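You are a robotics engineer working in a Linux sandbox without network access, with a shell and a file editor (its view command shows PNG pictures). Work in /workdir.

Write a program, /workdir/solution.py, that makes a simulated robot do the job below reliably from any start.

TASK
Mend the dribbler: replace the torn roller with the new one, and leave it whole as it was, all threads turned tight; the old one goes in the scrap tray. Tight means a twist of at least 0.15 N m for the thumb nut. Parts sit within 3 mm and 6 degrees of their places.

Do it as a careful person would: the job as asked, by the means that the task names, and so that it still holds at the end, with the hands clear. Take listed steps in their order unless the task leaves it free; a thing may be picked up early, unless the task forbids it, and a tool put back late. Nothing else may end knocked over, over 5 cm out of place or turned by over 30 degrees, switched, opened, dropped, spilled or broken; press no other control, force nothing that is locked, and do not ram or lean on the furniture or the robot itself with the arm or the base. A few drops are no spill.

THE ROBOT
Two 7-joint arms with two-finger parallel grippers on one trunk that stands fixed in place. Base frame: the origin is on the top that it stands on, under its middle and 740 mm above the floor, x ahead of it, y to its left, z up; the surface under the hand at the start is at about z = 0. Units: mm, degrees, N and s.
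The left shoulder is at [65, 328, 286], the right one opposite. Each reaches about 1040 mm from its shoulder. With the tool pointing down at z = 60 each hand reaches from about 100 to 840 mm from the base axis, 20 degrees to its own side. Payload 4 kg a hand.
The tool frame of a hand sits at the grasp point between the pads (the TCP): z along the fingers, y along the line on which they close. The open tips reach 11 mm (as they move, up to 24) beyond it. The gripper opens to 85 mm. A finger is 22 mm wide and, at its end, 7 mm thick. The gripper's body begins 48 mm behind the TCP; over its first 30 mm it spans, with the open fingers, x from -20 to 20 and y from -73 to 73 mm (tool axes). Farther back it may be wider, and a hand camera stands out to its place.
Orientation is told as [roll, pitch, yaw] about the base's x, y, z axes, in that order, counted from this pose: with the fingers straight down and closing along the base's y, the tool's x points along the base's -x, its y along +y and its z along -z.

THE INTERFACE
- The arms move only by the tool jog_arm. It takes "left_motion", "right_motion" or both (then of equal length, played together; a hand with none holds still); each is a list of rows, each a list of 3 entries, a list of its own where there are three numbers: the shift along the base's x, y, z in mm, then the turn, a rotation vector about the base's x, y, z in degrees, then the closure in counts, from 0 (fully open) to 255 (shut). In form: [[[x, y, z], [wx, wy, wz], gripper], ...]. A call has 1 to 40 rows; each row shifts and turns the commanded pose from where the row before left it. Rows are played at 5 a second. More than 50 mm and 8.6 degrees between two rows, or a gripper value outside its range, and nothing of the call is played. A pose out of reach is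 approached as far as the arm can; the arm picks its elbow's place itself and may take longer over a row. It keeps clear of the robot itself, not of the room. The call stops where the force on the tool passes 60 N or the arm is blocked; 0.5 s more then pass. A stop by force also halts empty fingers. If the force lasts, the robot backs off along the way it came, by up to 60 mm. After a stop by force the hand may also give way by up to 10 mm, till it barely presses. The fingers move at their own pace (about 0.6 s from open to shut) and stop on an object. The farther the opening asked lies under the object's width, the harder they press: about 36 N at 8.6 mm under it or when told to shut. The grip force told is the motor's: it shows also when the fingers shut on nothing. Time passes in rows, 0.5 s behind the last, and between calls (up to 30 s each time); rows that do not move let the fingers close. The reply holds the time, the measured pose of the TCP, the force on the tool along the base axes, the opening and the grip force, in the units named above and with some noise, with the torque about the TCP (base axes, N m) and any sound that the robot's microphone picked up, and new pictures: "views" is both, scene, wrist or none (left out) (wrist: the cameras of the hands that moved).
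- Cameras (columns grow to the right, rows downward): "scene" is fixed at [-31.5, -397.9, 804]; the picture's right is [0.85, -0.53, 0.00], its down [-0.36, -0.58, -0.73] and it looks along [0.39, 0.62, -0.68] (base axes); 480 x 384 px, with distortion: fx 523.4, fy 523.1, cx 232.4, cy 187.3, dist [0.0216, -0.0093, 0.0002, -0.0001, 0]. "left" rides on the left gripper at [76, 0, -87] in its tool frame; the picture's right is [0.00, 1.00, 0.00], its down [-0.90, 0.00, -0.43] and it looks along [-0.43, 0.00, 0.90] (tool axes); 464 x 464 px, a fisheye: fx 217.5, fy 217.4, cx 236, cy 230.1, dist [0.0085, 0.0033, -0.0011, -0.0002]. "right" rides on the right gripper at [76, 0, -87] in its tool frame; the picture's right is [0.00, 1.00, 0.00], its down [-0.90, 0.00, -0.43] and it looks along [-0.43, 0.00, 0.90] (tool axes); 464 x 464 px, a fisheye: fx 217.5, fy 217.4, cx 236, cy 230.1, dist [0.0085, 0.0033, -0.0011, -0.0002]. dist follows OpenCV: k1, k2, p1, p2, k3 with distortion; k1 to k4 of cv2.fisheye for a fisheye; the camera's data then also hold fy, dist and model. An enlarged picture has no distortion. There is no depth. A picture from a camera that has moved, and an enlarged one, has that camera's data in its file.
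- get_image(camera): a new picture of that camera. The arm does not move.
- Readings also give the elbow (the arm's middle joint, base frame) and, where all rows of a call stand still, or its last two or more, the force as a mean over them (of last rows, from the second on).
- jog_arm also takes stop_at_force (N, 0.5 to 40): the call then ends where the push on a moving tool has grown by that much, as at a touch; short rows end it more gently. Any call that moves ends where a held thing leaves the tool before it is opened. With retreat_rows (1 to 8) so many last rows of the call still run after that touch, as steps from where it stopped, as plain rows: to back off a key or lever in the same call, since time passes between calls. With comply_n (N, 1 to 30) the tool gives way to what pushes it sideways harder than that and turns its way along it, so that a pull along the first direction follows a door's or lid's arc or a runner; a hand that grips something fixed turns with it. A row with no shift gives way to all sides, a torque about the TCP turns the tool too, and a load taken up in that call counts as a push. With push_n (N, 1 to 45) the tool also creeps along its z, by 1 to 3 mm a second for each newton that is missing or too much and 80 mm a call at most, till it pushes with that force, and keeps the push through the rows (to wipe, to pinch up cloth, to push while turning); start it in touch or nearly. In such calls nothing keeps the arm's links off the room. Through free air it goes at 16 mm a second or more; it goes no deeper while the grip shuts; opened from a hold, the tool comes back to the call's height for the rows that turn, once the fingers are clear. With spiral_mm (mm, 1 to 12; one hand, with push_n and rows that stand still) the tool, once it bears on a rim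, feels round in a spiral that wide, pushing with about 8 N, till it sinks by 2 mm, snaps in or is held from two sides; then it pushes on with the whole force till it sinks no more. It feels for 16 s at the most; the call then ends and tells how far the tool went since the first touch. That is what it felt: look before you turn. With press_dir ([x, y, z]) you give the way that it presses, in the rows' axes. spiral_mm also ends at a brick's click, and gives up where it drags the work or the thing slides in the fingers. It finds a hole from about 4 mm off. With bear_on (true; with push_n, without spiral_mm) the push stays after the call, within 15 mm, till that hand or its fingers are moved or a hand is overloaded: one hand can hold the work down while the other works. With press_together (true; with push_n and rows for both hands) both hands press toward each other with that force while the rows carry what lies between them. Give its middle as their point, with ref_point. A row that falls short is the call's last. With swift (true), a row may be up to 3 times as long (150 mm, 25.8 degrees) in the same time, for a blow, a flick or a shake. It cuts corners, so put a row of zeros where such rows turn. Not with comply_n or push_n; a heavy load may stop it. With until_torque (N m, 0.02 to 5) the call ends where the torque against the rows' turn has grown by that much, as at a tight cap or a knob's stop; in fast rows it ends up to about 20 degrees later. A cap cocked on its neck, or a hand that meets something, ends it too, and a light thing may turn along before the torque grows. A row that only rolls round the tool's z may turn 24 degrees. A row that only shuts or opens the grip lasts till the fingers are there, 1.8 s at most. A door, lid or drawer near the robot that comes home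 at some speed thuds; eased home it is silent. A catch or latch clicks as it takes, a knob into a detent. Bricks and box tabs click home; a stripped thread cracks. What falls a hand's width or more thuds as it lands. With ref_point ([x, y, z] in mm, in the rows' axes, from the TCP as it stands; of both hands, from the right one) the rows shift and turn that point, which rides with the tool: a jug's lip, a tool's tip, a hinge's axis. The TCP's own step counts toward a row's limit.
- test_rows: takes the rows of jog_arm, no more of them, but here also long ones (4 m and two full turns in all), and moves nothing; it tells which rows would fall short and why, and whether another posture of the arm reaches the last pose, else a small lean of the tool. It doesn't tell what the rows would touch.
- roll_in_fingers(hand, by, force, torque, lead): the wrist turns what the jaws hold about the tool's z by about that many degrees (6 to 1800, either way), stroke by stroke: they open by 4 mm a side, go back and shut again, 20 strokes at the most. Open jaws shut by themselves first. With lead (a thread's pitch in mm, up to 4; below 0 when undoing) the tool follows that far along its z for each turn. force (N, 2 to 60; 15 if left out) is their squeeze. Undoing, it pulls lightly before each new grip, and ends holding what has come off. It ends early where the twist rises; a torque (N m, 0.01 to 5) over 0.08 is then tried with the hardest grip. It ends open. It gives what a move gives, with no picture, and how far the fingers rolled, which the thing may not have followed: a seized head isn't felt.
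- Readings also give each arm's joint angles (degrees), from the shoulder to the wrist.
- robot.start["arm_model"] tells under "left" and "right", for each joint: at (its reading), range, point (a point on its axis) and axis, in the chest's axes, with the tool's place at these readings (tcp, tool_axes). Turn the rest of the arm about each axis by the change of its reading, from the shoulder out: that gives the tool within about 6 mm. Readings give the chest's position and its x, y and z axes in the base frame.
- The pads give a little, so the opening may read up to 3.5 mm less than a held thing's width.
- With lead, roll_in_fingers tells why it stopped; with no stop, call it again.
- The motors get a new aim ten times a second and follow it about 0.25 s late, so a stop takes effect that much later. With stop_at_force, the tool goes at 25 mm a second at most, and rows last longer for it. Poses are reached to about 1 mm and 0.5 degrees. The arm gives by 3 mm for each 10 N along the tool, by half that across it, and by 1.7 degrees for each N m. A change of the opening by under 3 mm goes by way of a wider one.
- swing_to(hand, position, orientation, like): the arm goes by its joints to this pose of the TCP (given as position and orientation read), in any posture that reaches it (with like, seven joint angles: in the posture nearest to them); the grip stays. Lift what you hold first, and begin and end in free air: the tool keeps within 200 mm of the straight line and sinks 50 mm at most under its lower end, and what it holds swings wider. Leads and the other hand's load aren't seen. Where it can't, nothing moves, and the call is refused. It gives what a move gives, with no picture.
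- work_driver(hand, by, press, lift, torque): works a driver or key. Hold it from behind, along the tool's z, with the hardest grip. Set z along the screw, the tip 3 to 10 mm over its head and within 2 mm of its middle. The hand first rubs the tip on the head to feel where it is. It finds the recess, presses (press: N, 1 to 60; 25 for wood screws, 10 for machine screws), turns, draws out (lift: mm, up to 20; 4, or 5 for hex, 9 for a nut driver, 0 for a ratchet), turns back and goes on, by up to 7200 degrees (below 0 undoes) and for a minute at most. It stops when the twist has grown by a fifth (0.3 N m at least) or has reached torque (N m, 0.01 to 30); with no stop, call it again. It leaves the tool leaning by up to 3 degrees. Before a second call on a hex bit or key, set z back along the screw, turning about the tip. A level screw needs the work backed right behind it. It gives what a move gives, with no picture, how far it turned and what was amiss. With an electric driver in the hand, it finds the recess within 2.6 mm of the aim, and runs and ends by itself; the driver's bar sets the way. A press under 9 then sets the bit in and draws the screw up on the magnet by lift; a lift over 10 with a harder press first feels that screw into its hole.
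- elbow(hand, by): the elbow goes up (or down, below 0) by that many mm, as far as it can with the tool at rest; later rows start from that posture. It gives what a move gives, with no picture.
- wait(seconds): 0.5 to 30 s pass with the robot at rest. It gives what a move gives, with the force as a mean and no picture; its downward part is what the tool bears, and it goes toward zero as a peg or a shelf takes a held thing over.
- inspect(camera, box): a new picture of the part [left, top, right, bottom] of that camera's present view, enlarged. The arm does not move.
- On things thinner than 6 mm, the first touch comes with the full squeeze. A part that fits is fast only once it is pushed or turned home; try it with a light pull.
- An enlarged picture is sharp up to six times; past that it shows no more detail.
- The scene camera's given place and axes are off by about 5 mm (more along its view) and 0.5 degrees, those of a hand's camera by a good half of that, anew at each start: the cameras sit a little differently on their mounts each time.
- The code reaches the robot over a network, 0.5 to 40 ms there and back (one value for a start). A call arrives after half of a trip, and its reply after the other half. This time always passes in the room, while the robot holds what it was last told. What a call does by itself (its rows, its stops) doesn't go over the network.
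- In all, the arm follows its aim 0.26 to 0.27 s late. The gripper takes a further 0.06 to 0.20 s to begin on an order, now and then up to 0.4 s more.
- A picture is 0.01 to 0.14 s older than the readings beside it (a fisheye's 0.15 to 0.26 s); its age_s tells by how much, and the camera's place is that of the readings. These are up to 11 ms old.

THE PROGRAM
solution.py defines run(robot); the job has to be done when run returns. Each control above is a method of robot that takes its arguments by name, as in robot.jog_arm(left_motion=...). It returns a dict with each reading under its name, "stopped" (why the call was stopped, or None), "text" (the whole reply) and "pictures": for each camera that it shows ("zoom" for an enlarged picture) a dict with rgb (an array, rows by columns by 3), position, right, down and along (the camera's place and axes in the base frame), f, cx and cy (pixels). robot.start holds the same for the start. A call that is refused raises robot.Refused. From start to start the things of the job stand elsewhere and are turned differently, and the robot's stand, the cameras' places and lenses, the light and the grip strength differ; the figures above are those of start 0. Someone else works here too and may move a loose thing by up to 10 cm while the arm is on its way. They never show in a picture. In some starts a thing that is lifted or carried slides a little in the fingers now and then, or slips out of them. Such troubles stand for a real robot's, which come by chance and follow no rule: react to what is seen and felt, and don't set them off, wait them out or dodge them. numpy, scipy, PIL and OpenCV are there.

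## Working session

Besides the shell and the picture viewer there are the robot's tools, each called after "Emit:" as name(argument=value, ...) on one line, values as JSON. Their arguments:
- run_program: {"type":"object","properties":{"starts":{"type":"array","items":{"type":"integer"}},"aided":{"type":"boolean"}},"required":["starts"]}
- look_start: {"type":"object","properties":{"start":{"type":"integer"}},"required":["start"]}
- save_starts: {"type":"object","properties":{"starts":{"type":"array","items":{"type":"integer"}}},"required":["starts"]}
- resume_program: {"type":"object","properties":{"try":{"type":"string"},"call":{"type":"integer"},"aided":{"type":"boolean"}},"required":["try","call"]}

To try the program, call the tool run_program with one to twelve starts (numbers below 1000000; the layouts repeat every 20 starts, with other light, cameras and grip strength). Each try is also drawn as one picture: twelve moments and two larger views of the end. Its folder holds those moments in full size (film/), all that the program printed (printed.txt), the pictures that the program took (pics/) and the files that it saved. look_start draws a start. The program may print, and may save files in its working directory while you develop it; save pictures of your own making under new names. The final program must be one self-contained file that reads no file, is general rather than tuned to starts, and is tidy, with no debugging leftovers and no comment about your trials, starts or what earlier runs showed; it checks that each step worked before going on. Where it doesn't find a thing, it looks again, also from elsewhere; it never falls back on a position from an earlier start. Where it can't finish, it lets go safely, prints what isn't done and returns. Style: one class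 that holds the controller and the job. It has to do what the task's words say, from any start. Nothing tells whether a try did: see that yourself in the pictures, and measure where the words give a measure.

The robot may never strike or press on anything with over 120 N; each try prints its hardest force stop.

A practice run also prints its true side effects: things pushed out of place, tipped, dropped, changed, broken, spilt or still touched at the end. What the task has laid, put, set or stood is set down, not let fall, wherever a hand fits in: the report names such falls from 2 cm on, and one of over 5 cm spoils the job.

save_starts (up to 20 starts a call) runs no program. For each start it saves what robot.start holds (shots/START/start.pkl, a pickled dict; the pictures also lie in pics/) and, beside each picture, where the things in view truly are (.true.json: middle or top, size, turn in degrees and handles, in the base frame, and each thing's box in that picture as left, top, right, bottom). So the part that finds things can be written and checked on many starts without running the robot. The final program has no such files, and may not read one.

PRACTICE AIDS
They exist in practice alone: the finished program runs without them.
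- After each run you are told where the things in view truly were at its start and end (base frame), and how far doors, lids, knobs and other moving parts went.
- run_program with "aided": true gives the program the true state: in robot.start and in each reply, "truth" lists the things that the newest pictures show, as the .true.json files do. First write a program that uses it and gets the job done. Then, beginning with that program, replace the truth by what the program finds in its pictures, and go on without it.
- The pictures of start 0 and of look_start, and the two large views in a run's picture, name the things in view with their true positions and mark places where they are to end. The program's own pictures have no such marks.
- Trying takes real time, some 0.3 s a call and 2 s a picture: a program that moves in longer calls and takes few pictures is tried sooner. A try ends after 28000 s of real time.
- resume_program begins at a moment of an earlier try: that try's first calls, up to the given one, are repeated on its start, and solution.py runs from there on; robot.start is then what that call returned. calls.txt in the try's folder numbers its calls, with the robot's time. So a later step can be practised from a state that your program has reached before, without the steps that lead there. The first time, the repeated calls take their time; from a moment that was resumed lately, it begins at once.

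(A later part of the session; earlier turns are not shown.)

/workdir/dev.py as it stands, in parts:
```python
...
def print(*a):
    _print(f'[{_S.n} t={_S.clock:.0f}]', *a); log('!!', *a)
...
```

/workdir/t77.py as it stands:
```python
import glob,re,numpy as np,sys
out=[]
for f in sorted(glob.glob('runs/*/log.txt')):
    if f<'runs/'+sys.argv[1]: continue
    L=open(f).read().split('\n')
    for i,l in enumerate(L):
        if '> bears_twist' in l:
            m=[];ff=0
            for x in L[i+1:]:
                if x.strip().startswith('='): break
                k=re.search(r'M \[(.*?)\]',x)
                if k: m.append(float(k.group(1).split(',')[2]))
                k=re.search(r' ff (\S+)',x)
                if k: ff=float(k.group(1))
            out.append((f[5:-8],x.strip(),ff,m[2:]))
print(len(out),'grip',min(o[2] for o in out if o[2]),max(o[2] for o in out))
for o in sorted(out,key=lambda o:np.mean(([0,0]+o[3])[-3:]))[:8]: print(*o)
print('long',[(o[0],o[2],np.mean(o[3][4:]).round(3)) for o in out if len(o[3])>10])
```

```bash
cd /workdir && cat >> t77.py <<'EOF'
for o in out:
    if len(o[3])>10: print(o[0][2:],o[1],o[2],' '.join(f'{round(v*100)}' for v in o[3]))
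best=[np.convolve([0,0]+o[3],np.ones(2)/2).max() for o in out]; print('best pair',np.percentile(best,[0,10,50,100]))
EOF
python3 t77.py 050 | tail -25; grep -n -B8 -A30 "> bears_twist" runs/051_start47/log.txt | grep -v " fit " | cut -c1-190 | head -48
```

```text
0_start200 = True 36.9 11 19 25 12 15 19 7 -2 0 12 20 31
0_start200 = True 37.1 22 6 3 0 3 3 15 23 20 22 27
0_start201 = True 29.1 17 9 12 12 11 5 3 16 14 14 23 22 16 6 19 21 17 10 -7 14 17 28 29
0_start203 = True 35.4 10 11 6 11 4 7 15 23 22 18 33
0_start206 = True 40.0 18 27 17 12 12 21 12 -6 4 7 27 34
0_start207 = True 37.0 18 23 11 8 7 10 -2 11 18 26 13 14 31 20
0_start207 = True 37.4 11 13 11 9 9 -4 6 19 17 13 24 32
0_start209 = True 26.7 23 18 3 10 13 12 2 11 6 20 16 8 15 15 7 16 16 13 9 5 16 15 27 17 26 23
0_start209 = True 27.2 24 20 15 4 6 1 2 21 13 19 28
0_start210 = True 44.7 13 19 23 7 11 8 2 1 15 22 20 27
1_start0 = True 35.6 25 18 13 9 12 8 2 4 21 25 9 30 28
1_start10 = True 37.2 23 11 16 12 7 9 2 12 12 18 15 27 13 15 15 17 7 2 9 19 25 22
1_start11 = True 43.9 11 9 9 15 17 24 10 28 15 15 45
1_start271 = True 29.9 13 12 14 16 7 9 3 17 24 22 15 36
1_start40 = True 39.8 19 21 20 13 0 2 10 10 7 13 17 21 23 23 22 14 10 4 -16 4 13 13 26 32
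1_start42 = True 36.3 4 3 -3 10 5 14 7 14 25 11 22 21 11 18 2 -18 3 24 26
1_start47 = True 37.0 17 6 3 11 -3 13 11 20 15 22 21 20 15 5 20 3 3 -3 -1 3 17 15 27 19 25 5
8_start322 = True 33.0 2 1 17 12 16 19 19 25 19 12 20 16 10 6 2 14 25 28
8_start337 = True 28.1 19 15 13 13 10 10 8 6 5 20 17 19 21 20 16 9 14 3 1 11 23 21 22 17 17 19
8_start350 = True 27.1 17 25 18 23 17 12 17 2 12 6 15 11 26 21
8_start365 = True 35.0 11 8 18 24 22 22 14 10 0 7 7 18 9 28 31
8_start372 = True 33.6 17 12 17 13 16 2 -6 3 19 14 24 22 7 28 14 7 18 8 9 7 14 19 29
8_start373 = True 40.1 30 15 18 14 25 14 21 20 16 -10 10 8 37 25
8_start381 = True 34.1 21 12 7 6 4 6 21 20 20 7 22 36
best pair [0.22   0.235  0.2525 0.34  ]
530-  #315 555 1r  [372.1, 54.0, 84.7] [0.1, 0.2, -8.9] F [0.39, -0.26, -0.18] M [0.0, -0.01, -0.04] w 23.2 ff 36.7 j7 78.3 ez 528 
531-  #316 558 13r {'until_torque': 0.15} [372.1, 53.9, 84.1] [-0.1, 0.0, 110.8] F [-1.2, -1.0, -0.7] M [0.04, 0.1, -0.06] w 23.2 ff 36.9 j7 -76.1 ez 525 
532-  #317 563 16r  [373.0, 52.2, 82.3] [-0.1, -0.1, -8.9] F [0.8, -0.5, -0.2] M [-0.01, 0.06, -0.06] w 31.3 ff 0.1 j7 78.1 ez 526 
533-  #318 564 1r  [373.2, 53.7, 83.5] [0.0, -0.2, -8.9] F [1.11, 1.43, 0.04] M [0.0, -0.02, 0.02] w 23.2 ff 36.7 j7 78.2 ez 527 
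534-  #319 568 13r {'until_torque': 0.15} [371.5, 55.0, 82.9] [-0.2, -0.6, 110.9] F [-3.1, -1.1, 0.6] M [0.05, 0.0, 0.08] w 23.2 ff 36.8 j7 -74.5 ez 516 
535-  #320 572 16r  [371.8, 54.5, 82.8] [0.2, 0.1, -8.7] F [0.6, -0.2, 0.2] M [-0.02, -0.01, 0.03] w 31.1 ff 0.1 j7 77.7 ez 524 
536-  #321 573 1r  [371.7, 54.1, 82.9] [0.1, 0.1, -8.7] F [-0.32, -0.94, 0.43] M [0.01, 0.02, 0.04] w 23.1 ff 36.8 j7 77.8 ez 524 
537-  #322 575 13r {'until_torque': 0.15} [371.8, 54.2, 82.6] [0.0, 0.4, -23.5] F [-1.0, -0.1, 0.0] M [-0.01, -0.07, -0.18] w 23.1 ff 36.9 j7 68.7 ez 550 stopped in row 3 (right hand): the t
538:  > bears_twist .
539-   #323 577 8r  [372.4, 53.6, 83.2] [-0.2, -0.1, -88.8] F [0.2, 0.3, -0.1] M [-0.01, -0.01, -0.01] w 31.0 ff 0.1 j7 39.7 ez 611 
540-   #324 578 1r  [372.1, 53.5, 83.2] [-0.1, -0.1, -88.7] F [1.3, -0.45, -0.08] M [0.03, 0.05, -0.04] w 23.5 ff 36.9 j7 39.6 ez 611 
541-   #325 579 2r  [372.1, 53.5, 83.2] [-0.1, -0.2, -91.1] F [0.8, -1.2, 0.4] M [0.03, -0.01, 0.28] w 23.5 ff 36.6 j7 37.6 ez 609 
542-   #326 580 2r  [372.1, 53.5, 83.2] [0.0, -0.2, -94.1] F [1.1, -0.7, 0.8] M [0.03, 0.15, 0.07] w 23.5 ff 36.8 j7 35.2 ez 609 
543-   #327 581 2r  [372.1, 53.5, 83.2] [0.0, -0.2, -97.0] F [-0.8, -0.1, 0.7] M [-0.04, -0.07, 0.24] w 23.5 ff 36.9 j7 32.9 ez 610 
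544-   #328 582 2r  [372.1, 53.7, 83.2] [0.0, -0.3, -100.1] F [-0.3, -2.9, 2.4] M [-0.06, -0.01, 0.26] w 23.5 ff 36.6 j7 30.3 ez 607 
545-   = True
546-  > nut_is_down .
547-   #329 583 1r  [371.5, 53.9, 82.0] [-0.1, 0.2, -100.7] F [0.07, -0.78, 1.04] M [-0.01, 0.0, 0.03] w 31.8 ff 0.1 j7 30.1 ez 610 
548-   #330 584 3r  [371.9, 54.6, 102.6] [-0.1, 0.2, -100.7] F [-0.2, -0.5, 0.0] M [-0.02, 0.0, 0.0] w 31.8 ff 0.1 j7 29.9 ez 618 
549-   #331 585 1r  [371.9, 54.6, 102.6] [-0.1, 0.2, -100.7] F [-0.05, 0.33, -0.18] M [0.01, 0.0, 0.0] w 0.2 ff 30.0 j7 29.9 ez 618 
550-   #332 587 10r {'stop_at_force': 3.0} [372.2, 53.6, 93.0] [-0.1, 0.2, -100.7] F [0.2, -0.6, 1.1] M [0.0, 0.02, 0.0] w 0.2 ff 29.4 j7 30.0 ez 613 stopped in row 9 (right hand): the force
551-   #333 588 3r  [371.7, 54.3, 119.0] [-0.1, -0.3, -100.7] F [0.9, -0.1, -0.5] M [-0.01, 0.02, 0.02] w 0.2 ff 29.5 j7 29.4 ez 622 
552-   = True
553- > change_to right
554- > screw_on .
555-  > put_nut_on .
556-   > fetch thumb nut [372.04 145.9   55.  ] [ 0.    0.   -0.05] None
557-    > find thumb nut [372.04 145.9   55.  ] [ 0.    0.   -0.05]
558-     > survey 40 -50 0
559-      #334 592 14r  [400.6, 49.2, 330.0] [0.1, -0.3, -0.1] F [0.9, -0.8, 0.0] M [0.0, -0.02, 0.01] w 84.8 ff 0.1 j7 123.4 ez 654 
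560-      #335 get_image {'camera': 'right'}
561-     > spot_part . thumb nut [372.04 145.9   55.  ] [ 0.    0.   -0.05]
562-      = [250.62 139.09   0.  ] [ 0.  0. 90.]
563-     > change_to right
564-     = [250.62 139.09   0.  ] [ 0.  0. 90.]
565-    > plan_grasp thumb nut [250.62 139.09   0.  ] [ 0.  0. 90.] None
566-     #336 test_rows every row is in reach
567-     = [250.62 139.09  27.5 ] [ 0.  0. 15.] 36 thumb nut
568-    > pick_up thumb nut [250.62 139.09   0.  ] [ 0.  0. 90.] None
--
644-  #387 697 1r  [372.3, 145.8, 83.7] [0.1, -0.1, -3.0] F [0.1, 0.97, 0.16] M [0.03, -0.02, 0.0] w 23.1 ff 37.0 j7 85.7 ez 489 
645-  #388 701 13r {'until_torque': 0.15} [371.8, 146.0, 83.2] [-0.1, -0.2, 116.7] F [1.8, 0.1, 0.2] M [0.11, 0.0, -0.03] w 23.1 ff 37.0 j7 -85.9 ez 503 
646-  #389 706 16r  [371.7, 145.5, 83.7] [0.1, 0.0, -3.0] F [0.6, -0.2, 0.3] M [0.0, -0.03, 0.01] w 31.1 ff 0.0 j7 84.1 ez 481 
647-  #390 707 1r  [371.6, 145.8, 83.8] [0.2, 0.0, -3.0] F [0.06, 0.4, -0.12] M [-0.01, -0.01, 0.03] w 23.2 ff 36.8 j7 84.2 ez 479 
648-  #391 711 13r {'until_torque': 0.15} [372.2, 145.4, 83.1] [-0.1, 0.0, 116.5] F [3.5, -0.9, 0.2] M [0.09, -0.06, 0.1] w 23.2 ff 36.4 j7 -85.9 ez 503 
649-  #392 716 16r  [370.3, 146.7, 83.5] [0.1, 0.1, -3.2] F [-0.5, 0.4, -1.2] M [0.0, -0.02, -0.01] w 31.1 ff 0.0 j7 85.5 ez 489 
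650-  #393 717 1r  [370.4, 146.0, 83.4] [0.0, 0.1, -3.2] F [-0.42, -0.98, 0.26] M [0.01, 0.07, 0.0] w 22.8 ff 36.6 j7 85.5 ez 489 
651-  #394 718 13r {'until_torque': 0.15} [370.6, 146.2, 83.2] [-0.1, 0.2, -9.2] F [-1.2, -1.3, -0.4] M [-0.04, -0.06, -0.13] w 22.8 ff 36.9 j7 81.6 ez 501 stopped in row 3 (right hand): the
```

```bash
cd /workdir && md5sum solution.py main.py main_v11.py && wc -l solution.py && python3 -m py_compile solution.py && echo compiled && grep -nE "open\(|pickle|truth|imwrite|\.save\(|np\.load|imread" solution.py; grep -nE "^class |^def |^import |^from " solution.py
```

```text
9277ebb8009a6da43e2f31137fc0e8bc  solution.py
9277ebb8009a6da43e2f31137fc0e8bc  main.py
9277ebb8009a6da43e2f31137fc0e8bc  main_v11.py
1601 solution.py
compiled
6:from contextlib import suppress
7:from itertools import product
8:from types import SimpleNamespace
10:import cv2
11:import numpy as np
12:from numpy.linalg import inv, norm
13:from scipy import ndimage
14:from scipy.spatial.transform import Rotation
19:def turn(vector):
23:def turn_vector(axes):
27:def frame(place=(0, 0, 0), axes=np.eye(3)):
33:def level(x=0., y=0., z=0., yaw=0.):
37:def pitched(angle):
41:def apply(pose, points):
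45:def heading(pose):
50:def wrap(angle):
54:def gap(a, b):
59:def likeness(a, b):
64:def nudged(pose, change, axes=np.eye(3)):
69:def unrolled(pose, up):
76:def box(x0, x1, y0, y1, z0, z1):
80:def solid(corners):
86:def ring(radius, z):
104:def tool_yaw(tool):
108:def righted(tool):
113:def between(start, goal, step=35., spin=0.):
124:def finger_points(opening, side, back):
135:def hand_points(opening):
162:def chroma(rgb, tint=(0., 0.)):
169:def table_colour(picture):
180:def ramp(value, low, high):
184:def not_table(c):
188:def glare(c):
193:def warm(c):
197:def wooden(c):
201:def pale(c):
205:def blue(c):
209:def red(c):
213:def orange(c):
218:def glaring_orange(c):
222:def gleaming_orange(c):
226:def brass(c):
230:def gleaming_brass(c):
236:def grey(c):
240:def gleaming_black(c):
244:def dark(c):
250:def camera(picture, pose, table):
261:def given_pose(picture):
266:def project(cam, points):
276:def sample(image, px):
281:def colours(cam, points):
286:def visible(cam, px):
290:def fill_hull(mask, px):
297:def outline(rim, colour, keep=lambda points, pose: True):
302:def convex_rim(corners):
309:def rubber_rim(cam, pose):
318:def bore_rim(cam, pose):
323:def bridge_rim(cam, pose):
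329:def solid_on_bridge(points, pose):
334:def clear_on_nut(points, pose):
340:def rubber_outlines(sides, ends):
354:def trace(cam, pose, shape, reach):
390:def fit(scene, spread, reaches=(24, 12, 6, 3)):
411:def fit_pose(cams, guess, outlines, spread, axes=np.eye(3), reaches=(32, 16, 8, 4, 3)):
420:def best_fit(cams, guess, outlines, spread, axes=np.eye(3)):
426:def facing_side(cam, roller, places):
433:def gear_ahead(cam, roller):
441:def slid_to_ends(cams, roller):
452:def holes_ahead(cam, bridge, x):
459:def block_shown(cams, bridge):
476:def cells(points):
481:def away(pose):
486:def peak(score):
490:def footprint(points):
494:def shadow(view, points):
500:def from_above(cam, laden=False):
515:def patches(view, mask, z, lengths, widths):
529:def spot_dribbler(view):
542:def spot_tray(view):
546:def is_empty(cam, tray):
551:def spot_leaflet(view, near):
568:def part(name, outlines, bounds, **measures):
592:def grey_bars(view):
613:def sightings(view, item):
628:def guesses_from(eye, item, sighting):
639:def fit_part(cams, item, guess):
660:def bridge_grasps(item, pose):
673:def grasps(item, pose):
695:def crowding(heights, inland):
707:def required(found, name):
713:class DribblerMender:
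1600:def run(robot):
```

```bash
cd /workdir && sed -n 1,420p solution.py
```

```text
"""Mend the dribbler: swap the torn roller for the new one and close it up again.

One hand does the work and finds everything with its own camera. Lengths are in mm, angles in
degrees, and poses are 4 x 4 matrices in the base frame.
"""
from contextlib import suppress
from itertools import product
from types import SimpleNamespace

import cv2
import numpy as np
from numpy.linalg import inv, norm
from scipy import ndimage
from scipy.spatial.transform import Rotation


# ---------------------------------------------------------------- geometry

def turn(vector):
    return Rotation.from_rotvec(vector, degrees=True).as_matrix()


def turn_vector(axes):
    return Rotation.from_matrix(axes).as_rotvec(degrees=True)


def frame(place=(0, 0, 0), axes=np.eye(3)):
    pose = np.eye(4)
    pose[:3, :3], pose[:3, 3] = axes, place
    return pose


def level(x=0., y=0., z=0., yaw=0.):
    return frame((x, y, z), turn([0, 0, yaw]))


def pitched(angle):
    return frame(axes=turn([0, angle, 0]))


def apply(pose, points):
    return np.asarray(points, float) @ pose[:3, :3].T + pose[:3, 3]


def heading(pose):
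    """Direction of the pose's x axis about the vertical."""
    return np.degrees(np.arctan2(pose[1, 0], pose[0, 0]))


def wrap(angle):
    return (angle + 180) % 360 - 180


def gap(a, b):
    """Level distance between two poses."""
    return norm(a[:2, 3] - b[:2, 3])


def likeness(a, b):
    """One for equal poses, fading as they differ."""
    return np.exp(-norm(a[:3, 3] - b[:3, 3]) / 30 - norm(turn_vector(a[:3, :3].T @ b[:3, :3])) / 30)


def nudged(pose, change, axes=np.eye(3)):
    """The pose shifted by change[:3] and turned in place by change[3:], both along the axes."""
    return frame(pose[:3, 3] + axes @ change[:3], turn(axes @ change[3:]) @ pose[:3, :3])


def unrolled(pose, up):
    """The pose turned about its own x axis till its z axis is as near to up as it gets."""
    side = np.cross(up, pose[:3, 0])
    side /= norm(side)
    return frame(pose[:3, 3], np.column_stack([pose[:3, 0], side, np.cross(pose[:3, 0], side)]))


def box(x0, x1, y0, y1, z0, z1):
    return np.array([[x, y, z] for x in (x0, x1) for y in (y0, y1) for z in (z0, z1)], float)


def solid(corners):
    """Points all through a box."""
    spans = [np.linspace(low, high, int((high - low) / 6) + 2) for low, high in zip(corners.min(0), corners.max(0))]
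    return np.stack(np.meshgrid(*spans), -1).reshape(-1, 3)


def ring(radius, z):
    angle = np.radians(np.arange(0, 360, 12))
    return np.column_stack([radius * np.cos(angle), radius * np.sin(angle), np.full(len(angle), z)])


# ---------------------------------------------------------------- the hand and the dribbler

DOWN = frame(axes=np.diag([-1., 1., -1.]))      # the tool with its fingers straight down
UP = np.array([0., 0., 1.])
STILL = [0., 0., 0.]
SHUT, WIDE = 0., 85.
UPPER_ARM, FOREARM, WRIST = 421., 314., 309.    # the last from the wrist's middle to the TCP
TIP = 23.3                                      # how far the fingertips reach beyond the TCP
NUT_OPENING = 31.                               # round a nut on its stud; any wider meets the bridge's block
LEANS = (-40., 60.)                             # how far the hand can pitch near the table; camera up is positive
SWING = 120.                                    # a stroke at a nut takes the wrist this far either way


def tool_yaw(tool):
    return np.degrees(np.arctan2(-tool[0, 1], tool[1, 1]))


def righted(tool):
    """The tool pose as it is or, if it leans far, with the fingers straight down."""
    return tool if tool[2, 2] < -.8 else level(*tool[:3, 3], tool_yaw(tool)) @ DOWN


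def between(start, goal, step=35., spin=0.):
    """Tool poses straight from start to goal, turning about the vertical the way that is nearest to `spin`."""
    yaw = tool_yaw(start), tool_yaw(goal)
    lean = [turn_vector((level(yaw=-y) @ pose @ DOWN)[:3, :3]) for y, pose in zip(yaw, (start, goal))]
    spin += wrap(yaw[1] - yaw[0] - spin)
    shift = goal[:3, 3] - start[:3, 3]
    count = int(max(1, np.ceil(norm(shift) / step), np.ceil(np.hypot(spin, norm(lean[1] - lean[0])) / 8)))
    return [level(*start[:3, 3] + shift * t, yaw[0] + spin * t)
            @ frame(axes=turn(lean[0] + (lean[1] - lean[0]) * t)) @ DOWN for t in np.linspace(0, 1, count + 1)]


def finger_points(opening, side, back):
    """Points in one finger and its links, in the tool frame, up to `back` behind the TCP."""
    behind = np.arange(-TIP, back, 3.2)
    knots = [-TIP, -17.2, -17, 25, 48, 75]
    half = np.interp(behind, knots, [11, 11, 11, 14, 20, 38])
    thick = np.interp(behind, knots, [7.5, 7.5, 13.5, 32, 50, 54])
    return np.array([[x * w, side * (opening / 2 + y * t), -z]
                     for z, w, t in zip(behind, half, thick)
                     for x in np.linspace(-1, 1, 7) for y in np.linspace(0, 1, 5)])


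def hand_points(opening):
    camera_body = [[x, y, -68] for x in range(20, 101, 8) for y in range(-24, 25, 8)]
    wrist = [ring(np.interp(back, [105, 135], [42, 80]), -back) for back in (*range(65, 180, 10), *range(190, 400, 25))]
    return np.vstack([finger_points(opening, 1, 75), finger_points(opening, -1, 75), camera_body, *wrist])


# The dribbler's frame lies on the table under the bridge's middle, with x towards the studs.
PLATE = box(-55, 45, -80, 80, 0, 8)
CHEEKS = [box(-25, 24, 40, 52, 0, 46), box(-25, 24, -52, -40, 0, 46)]
STUDS = [box(9, 15, 43, 49, 0, 68), box(9, 15, -49, -43, 0, 68)]
DRIVE = [box(-5, 11, -28, 13, 0, 32), box(-9, 15, -38, -24, 0, 36)]
BODY = [PLATE, *CHEEKS, *STUDS, *DRIVE]
COVER = [box(-23, 23, -54, 54, 0, 55), box(-13, 10, -15, 15, 0, 71),       # the bridge in its place
         ring(12, 69) + [12, -46, 0], ring(12, 69) + [12, 46, 0]]           # and the nuts on it
ROLLER_SEAT = level(-11, 0, 40, -90)            # a roller's x axis points to its gear
BRIDGE_SEAT = level(z=46)
NUT_SEATS = [level(12, -46, 55), level(12, 46, 55)]
THREAD_RISE = 5.                                # a nut's height over its seat where the thread begins
STROKE_RISE = .8 * SWING / 180                  # from the thread's pitch
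TIGHT = 0.23                                    # N m, with a margin over the 0.15 asked for
RUBBER = (-36.5, 30.5)                          # the ends of the rubber along a roller
TRAY = np.vstack([box(-80, 80, -40, 40, 0, 30), box(-69.6, 69.6, -50, 50, 0, 30)])      # its corners are cut
LEAFLET_SLOPE, LEAFLET_DEPTH = 265 / 193, 200.


# ---------------------------------------------------------------- colours

def chroma(rgb, tint=(0., 0.)):
    """Red and blue against green, as logarithms counted from the table's tint, and lightness."""
    logs = np.log(np.asarray(rgb, np.float32) + 8)
    return SimpleNamespace(r=logs[..., 0] - logs[..., 1] - tint[0],
                           b=logs[..., 2] - logs[..., 1] - tint[1], light=logs.max(-1), green=logs[..., 1])


def table_colour(picture):
    """Whatever the camera's colour cast, the table is the least red of the large areas in view."""
    rgb = picture['rgb'][60:250, 100:360]
    c = chroma(rgb)
    lit = c.light > np.median(c.light) - 1
    table = lit & (c.r <= np.percentile(c.r[lit], 15))
    for _ in range(4):
        table = lit & (np.hypot(c.r - np.median(c.r[table]), c.b - np.median(c.b[table])) < .1)
    return rgb[table].mean(0).astype(np.float32)


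def ramp(value, low, high):
    return np.clip((value - low) / (high - low), 0, 1)


def not_table(c):
    return ramp(np.hypot(c.r, c.b), .04, .24)


def glare(c):
    """How far a warm colour is too bright for the camera, so that it shows less red than it has."""
    return ramp(c.light, 5.5, 5.55) * ramp(c.r, .02, .07)


def warm(c):
    return np.maximum(ramp(c.r, .05, .32), glare(c))


def wooden(c):
    return (warm(c) > .55) & (c.r < .65) & (c.b > -.4) & (c.b < .1 * glare(c))


def pale(c):
    return (abs(c.r - .23) < .15) & (abs(c.b - .2) < .2)


def blue(c):
    return ramp(c.b - c.r, 0, .6)


def red(c):
    return ramp(c.r, .6, 1) * ramp(c.b, -.4, -.15)


def orange(c):
    vivid = ramp(c.light + .6 * ramp(c.r, .7, .9), 3.9, 4.6)
    return ramp(c.r, .38, .72) * ramp(-c.b, .15, .45) * ramp(c.r + .5 * c.b, .05, .3) * vivid


def glaring_orange(c):
    return np.maximum(orange(c), glare(c) * ramp(-c.b, .28, .45))


def gleaming_orange(c):
    return glaring_orange(c) + .55 * warm(c) * ramp(c.light, 3.9, 4.6)


def brass(c):
    return ramp(-c.b, .3, .55) * ramp(c.r + .5 * c.b, .3, .15)


def gleaming_brass(c):
    white = ramp(c.green, 5.3, 5.48) * not_table(c) * ramp(c.r, .45, .33)
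    bluish = ramp(c.green, 4.75, 4.95) * ramp(c.light, 5.1, 5.3) * ramp(c.b - c.r, .1, .35)
    return np.maximum(brass(c), np.maximum(white, bluish))


def grey(c):
    return ramp(np.hypot(c.r - .3, c.b - .07), .27, .12) * ramp(c.light, 5.35, 5.15)


def gleaming_black(c):
    return np.maximum(grey(c), ramp(c.light, 4.9, 4.6) * ramp(c.r, -.05, .1) * ramp(c.b - c.r, .5, .3))


def dark(c):
    return -(c.light + c.b) / .5


# ---------------------------------------------------------------- pictures

def camera(picture, pose, table):
    """A picture to measure in, from a camera that shows the table in this colour. A dim one is brightened."""
    gain = np.maximum(136 / table[1], np.float32(1))
    c = chroma(table * gain)
    return SimpleNamespace(
        rgb=np.minimum(picture['rgb'].astype(np.float32) * gain, 255), pose=pose, tint=(c.r, c.b), hidden=None,
        f=np.array([picture['f'], picture.get('fy', picture['f'])]),
        centre=np.array([picture['cx'], picture['cy']]),
        dist=picture['dist'] if picture.get('model') == 'fisheye' else None)


def given_pose(picture):
    axes = np.column_stack([picture[name] for name in ('right', 'down', 'along')])
    return frame(picture['position'], Rotation.from_matrix(axes).as_matrix())


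def project(cam, points):
    q = (np.asarray(points, float) - cam.pose[:3, 3]) @ cam.pose[:3, :3]
    if cam.dist is None:
        return q[..., :2] / np.maximum(q[..., 2:], 1) * cam.f + cam.centre
    radius = np.hypot(q[..., 0], q[..., 1]) + 1e-9
    angle = np.arctan2(radius, q[..., 2])
    bent = angle * np.polyval([*cam.dist[::-1], 1], angle ** 2)
    return q[..., :2] * (bent / radius)[..., None] * cam.f + cam.centre


def sample(image, px):
    px = np.asarray(px, np.float32)
    return cv2.remap(image, px[..., 0], px[..., 1], cv2.INTER_LINEAR)


def colours(cam, points):
    """The chroma that the picture shows at a list of points."""
    return chroma(sample(cam.rgb, project(cam, points)[None])[0], cam.tint)


def visible(cam, px):
    return sample(cam.hidden, px) + (sample(np.ones_like(cam.hidden), px) == 0) == 0


def fill_hull(mask, px):
    cv2.fillConvexPoly(mask, cv2.convexHull(np.round(px).astype(np.int32)), 1)
    return mask


# ---------------------------------------------------------------- fitting outlines

def outline(rim, colour, keep=lambda points, pose: True):
    """rim(camera, pose) gives a thing's border, inside which it has this colour; keep picks the parts to trust."""
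    return SimpleNamespace(rim=rim, colour=colour, keep=keep)


def convex_rim(corners):
    def rim(cam, pose):
        px = project(cam, apply(pose, corners)).astype(np.float32)
        return corners[cv2.convexHull(px, returnPoints=False).ravel()]
    return rim


def rubber_rim(cam, pose):
    """The border of a roller's rubber as the camera sees it; the gear hides one end face."""
    eye = apply(inv(pose), cam.pose[:3, 3])
    half = np.arccos(9 / max(np.hypot(eye[1], eye[2]), 10))
    plain_end = 2 * np.pi - half if eye[0] < RUBBER[0] else -half
    angle = np.arctan2(eye[2], eye[1]) + np.r_[np.linspace(-half, half, 16), np.linspace(half, plain_end, 16)]
    return np.column_stack([np.repeat(RUBBER[::-1], 16), 9 * np.cos(angle), 9 * np.sin(angle)])


def bore_rim(cam, pose):
    """The mouth of a nut's bore that faces the camera."""
    return ring(2.9, 14 if apply(inv(pose), cam.pose[:3, 3])[2] > 7 else 0)


def bridge_rim(cam, pose):
    """The border of the bridge's deck and, if it is seen from below, of its feet."""
    from_below = apply(inv(pose), cam.pose[:3, 3])[2] < 9
    return convex_rim(box(-22.9, 22.9, -53.9, 53.9, 0 if from_below else 6, 9))(cam, pose)


def solid_on_bridge(points, pose):
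    y, z = abs(points[:, 1]), points[:, 2]
    return (z > 8.9) | np.where(z < 5.9, y > 38, y < 32)


def clear_on_nut(points, pose):
    """Of a nut that lies flat only the upper face, since its side mirrors what is round it."""
    z, upright = points[:, 2], pose[2, 2]
    return (z - 9) * np.sign(upright) > 4.9 if abs(upright) > .7 else abs(z - 2) > 1.9


def rubber_outlines(sides, ends):
    """The sides and the ends of a roller's rubber, by their colours."""
    return [outline(rubber_rim, sides, lambda p, _: (p[:, 0] > RUBBER[0]) & (p[:, 0] < RUBBER[1])),
            outline(rubber_rim, ends, lambda p, _: (p[:, 0] <= RUBBER[0]) | (p[:, 0] >= RUBBER[1]))]


PLATE_OUTLINE = outline(convex_rim(PLATE), warm)
BRIDGE_OUTLINE = outline(bridge_rim, blue, solid_on_bridge)
TRAY_OUTLINE = outline(convex_rim(TRAY), red)
NUT_OUTLINE = outline(convex_rim(np.vstack([ring(6.9, 0), ring(11.6, 4), ring(11.6, 14)])),
                      gleaming_brass, clear_on_nut)
BORE_OUTLINE = outline(bore_rim, dark)


def trace(cam, pose, shape, reach):
    """Seeks the outline's edge within `reach` pixels of where the pose puts it.

    Gives the points of the outline that were matched, their normals and matches in the picture,
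    and how many points were in view.
    """
    rim = shape.rim(cam, pose)
    px = project(cam, apply(pose, rim))
    side = np.roll(px, -1, 0) - px
    length = norm(side, axis=1)
    ends = np.cumsum(length)
    along = np.linspace(0, ends[-1], 2 * int(np.clip(ends[-1] / 3, 8, 900)) + 1)[1::2]
    k = np.searchsorted(ends, along)
    points = rim[k] + (np.roll(rim, -1, 0) - rim)[k] * (1 - (ends[k] - along) / length[k])[:, None]
    outward = np.sign(np.sum(px[:, 0] * side[:, 1] - px[:, 1] * side[:, 0]))
    normals = outward * side[k, ::-1] * [1, -1] / length[k, None]
    px = project(cam, apply(pose, points))

    offsets = np.arange(-reach - 3, reach + 3.1, .5)
    rays = px[:, None] + normals[:, None] * offsets[:, None]
    rgb = sample(cam.rgb, rays)
    score = shape.colour(chroma(rgb, cam.tint))
    fall = score[:, 4:-6] - score[:, 6:-4] + .5 * (score[:, :-10] - score[:, 10:])
    best = np.argmax(fall[:, 1:-1] - .1 * abs(offsets[6:-6]) / reach, 1) + 6
    window = np.arange(len(px))[:, None], best[:, None] + np.arange(-6, 7)
    rgb, score = rgb[window], score[window]
    inner, outer = rgb[:, :2].mean(1), rgb[:, -2:].mean(1)
    contrast = np.maximum(np.sum((inner - outer) ** 2, 1), 1)
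    share = np.einsum('nkc,nc->nk', rgb[:, 2:-2] - outer[:, None], inner - outer) / contrast[:, None]
    matches = px + normals * (offsets[best] - 2.25 + .5 * np.clip(share, 0, 1).sum(1))[:, None]

    shown = visible(cam, px[None])[0] & shape.keep(points, pose)
    good = shown & visible(cam, rays[window]).all(1) & (score[:, :2].mean(1) - score[:, -2:].mean(1) > .45)
    return points[good], normals[good], matches[good], shown.sum()


def fit(scene, spread, reaches=(24, 12, 6, 3)):
    """Finds the numbers x that lay scene(x), a list of (camera, pose, outline), on the pictures.

    spread tells how far each number may be from zero. Also gives the share of the edges that fit.
    """
    x, stiffness = np.zeros(len(spread)), 1 / np.square(spread)
    for reach in reaches:
        traced = [trace(*item, reach) for item in scene(x)]

        def misses(trial):
            return np.concatenate([np.sum((project(cam, apply(pose, points)) - matches) * normals, 1)
                                   for (cam, pose, _), (points, normals, matches, _) in zip(scene(trial), traced)])

        for scale in (reach, reach / 2, reach / 4, reach / 4):
            miss = misses(x)
            slope = np.column_stack([(misses(x + step) - miss) * 100 for step in np.eye(len(x)) / 100])
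            weighted = slope.T / (1 + (miss / scale) ** 2)
            x = x - np.linalg.solve(weighted @ slope + np.diag(stiffness), weighted @ miss + stiffness * x)
    return x, np.sum(abs(misses(x)) < 2) / max(sum(item[3] for item in traced), 20)


def fit_pose(cams, guess, outlines, spread, axes=np.eye(3), reaches=(32, 16, 8, 4, 3)):
    def scene(change):
        pose = nudged(guess, change, axes)
        return [(cam, pose, shape) for cam in cams for shape in outlines]

    change, quality = fit(scene, spread, reaches)
    return nudged(guess, change, axes), quality


def best_fit(cams, guess, outlines, spread, axes=np.eye(3)):
```

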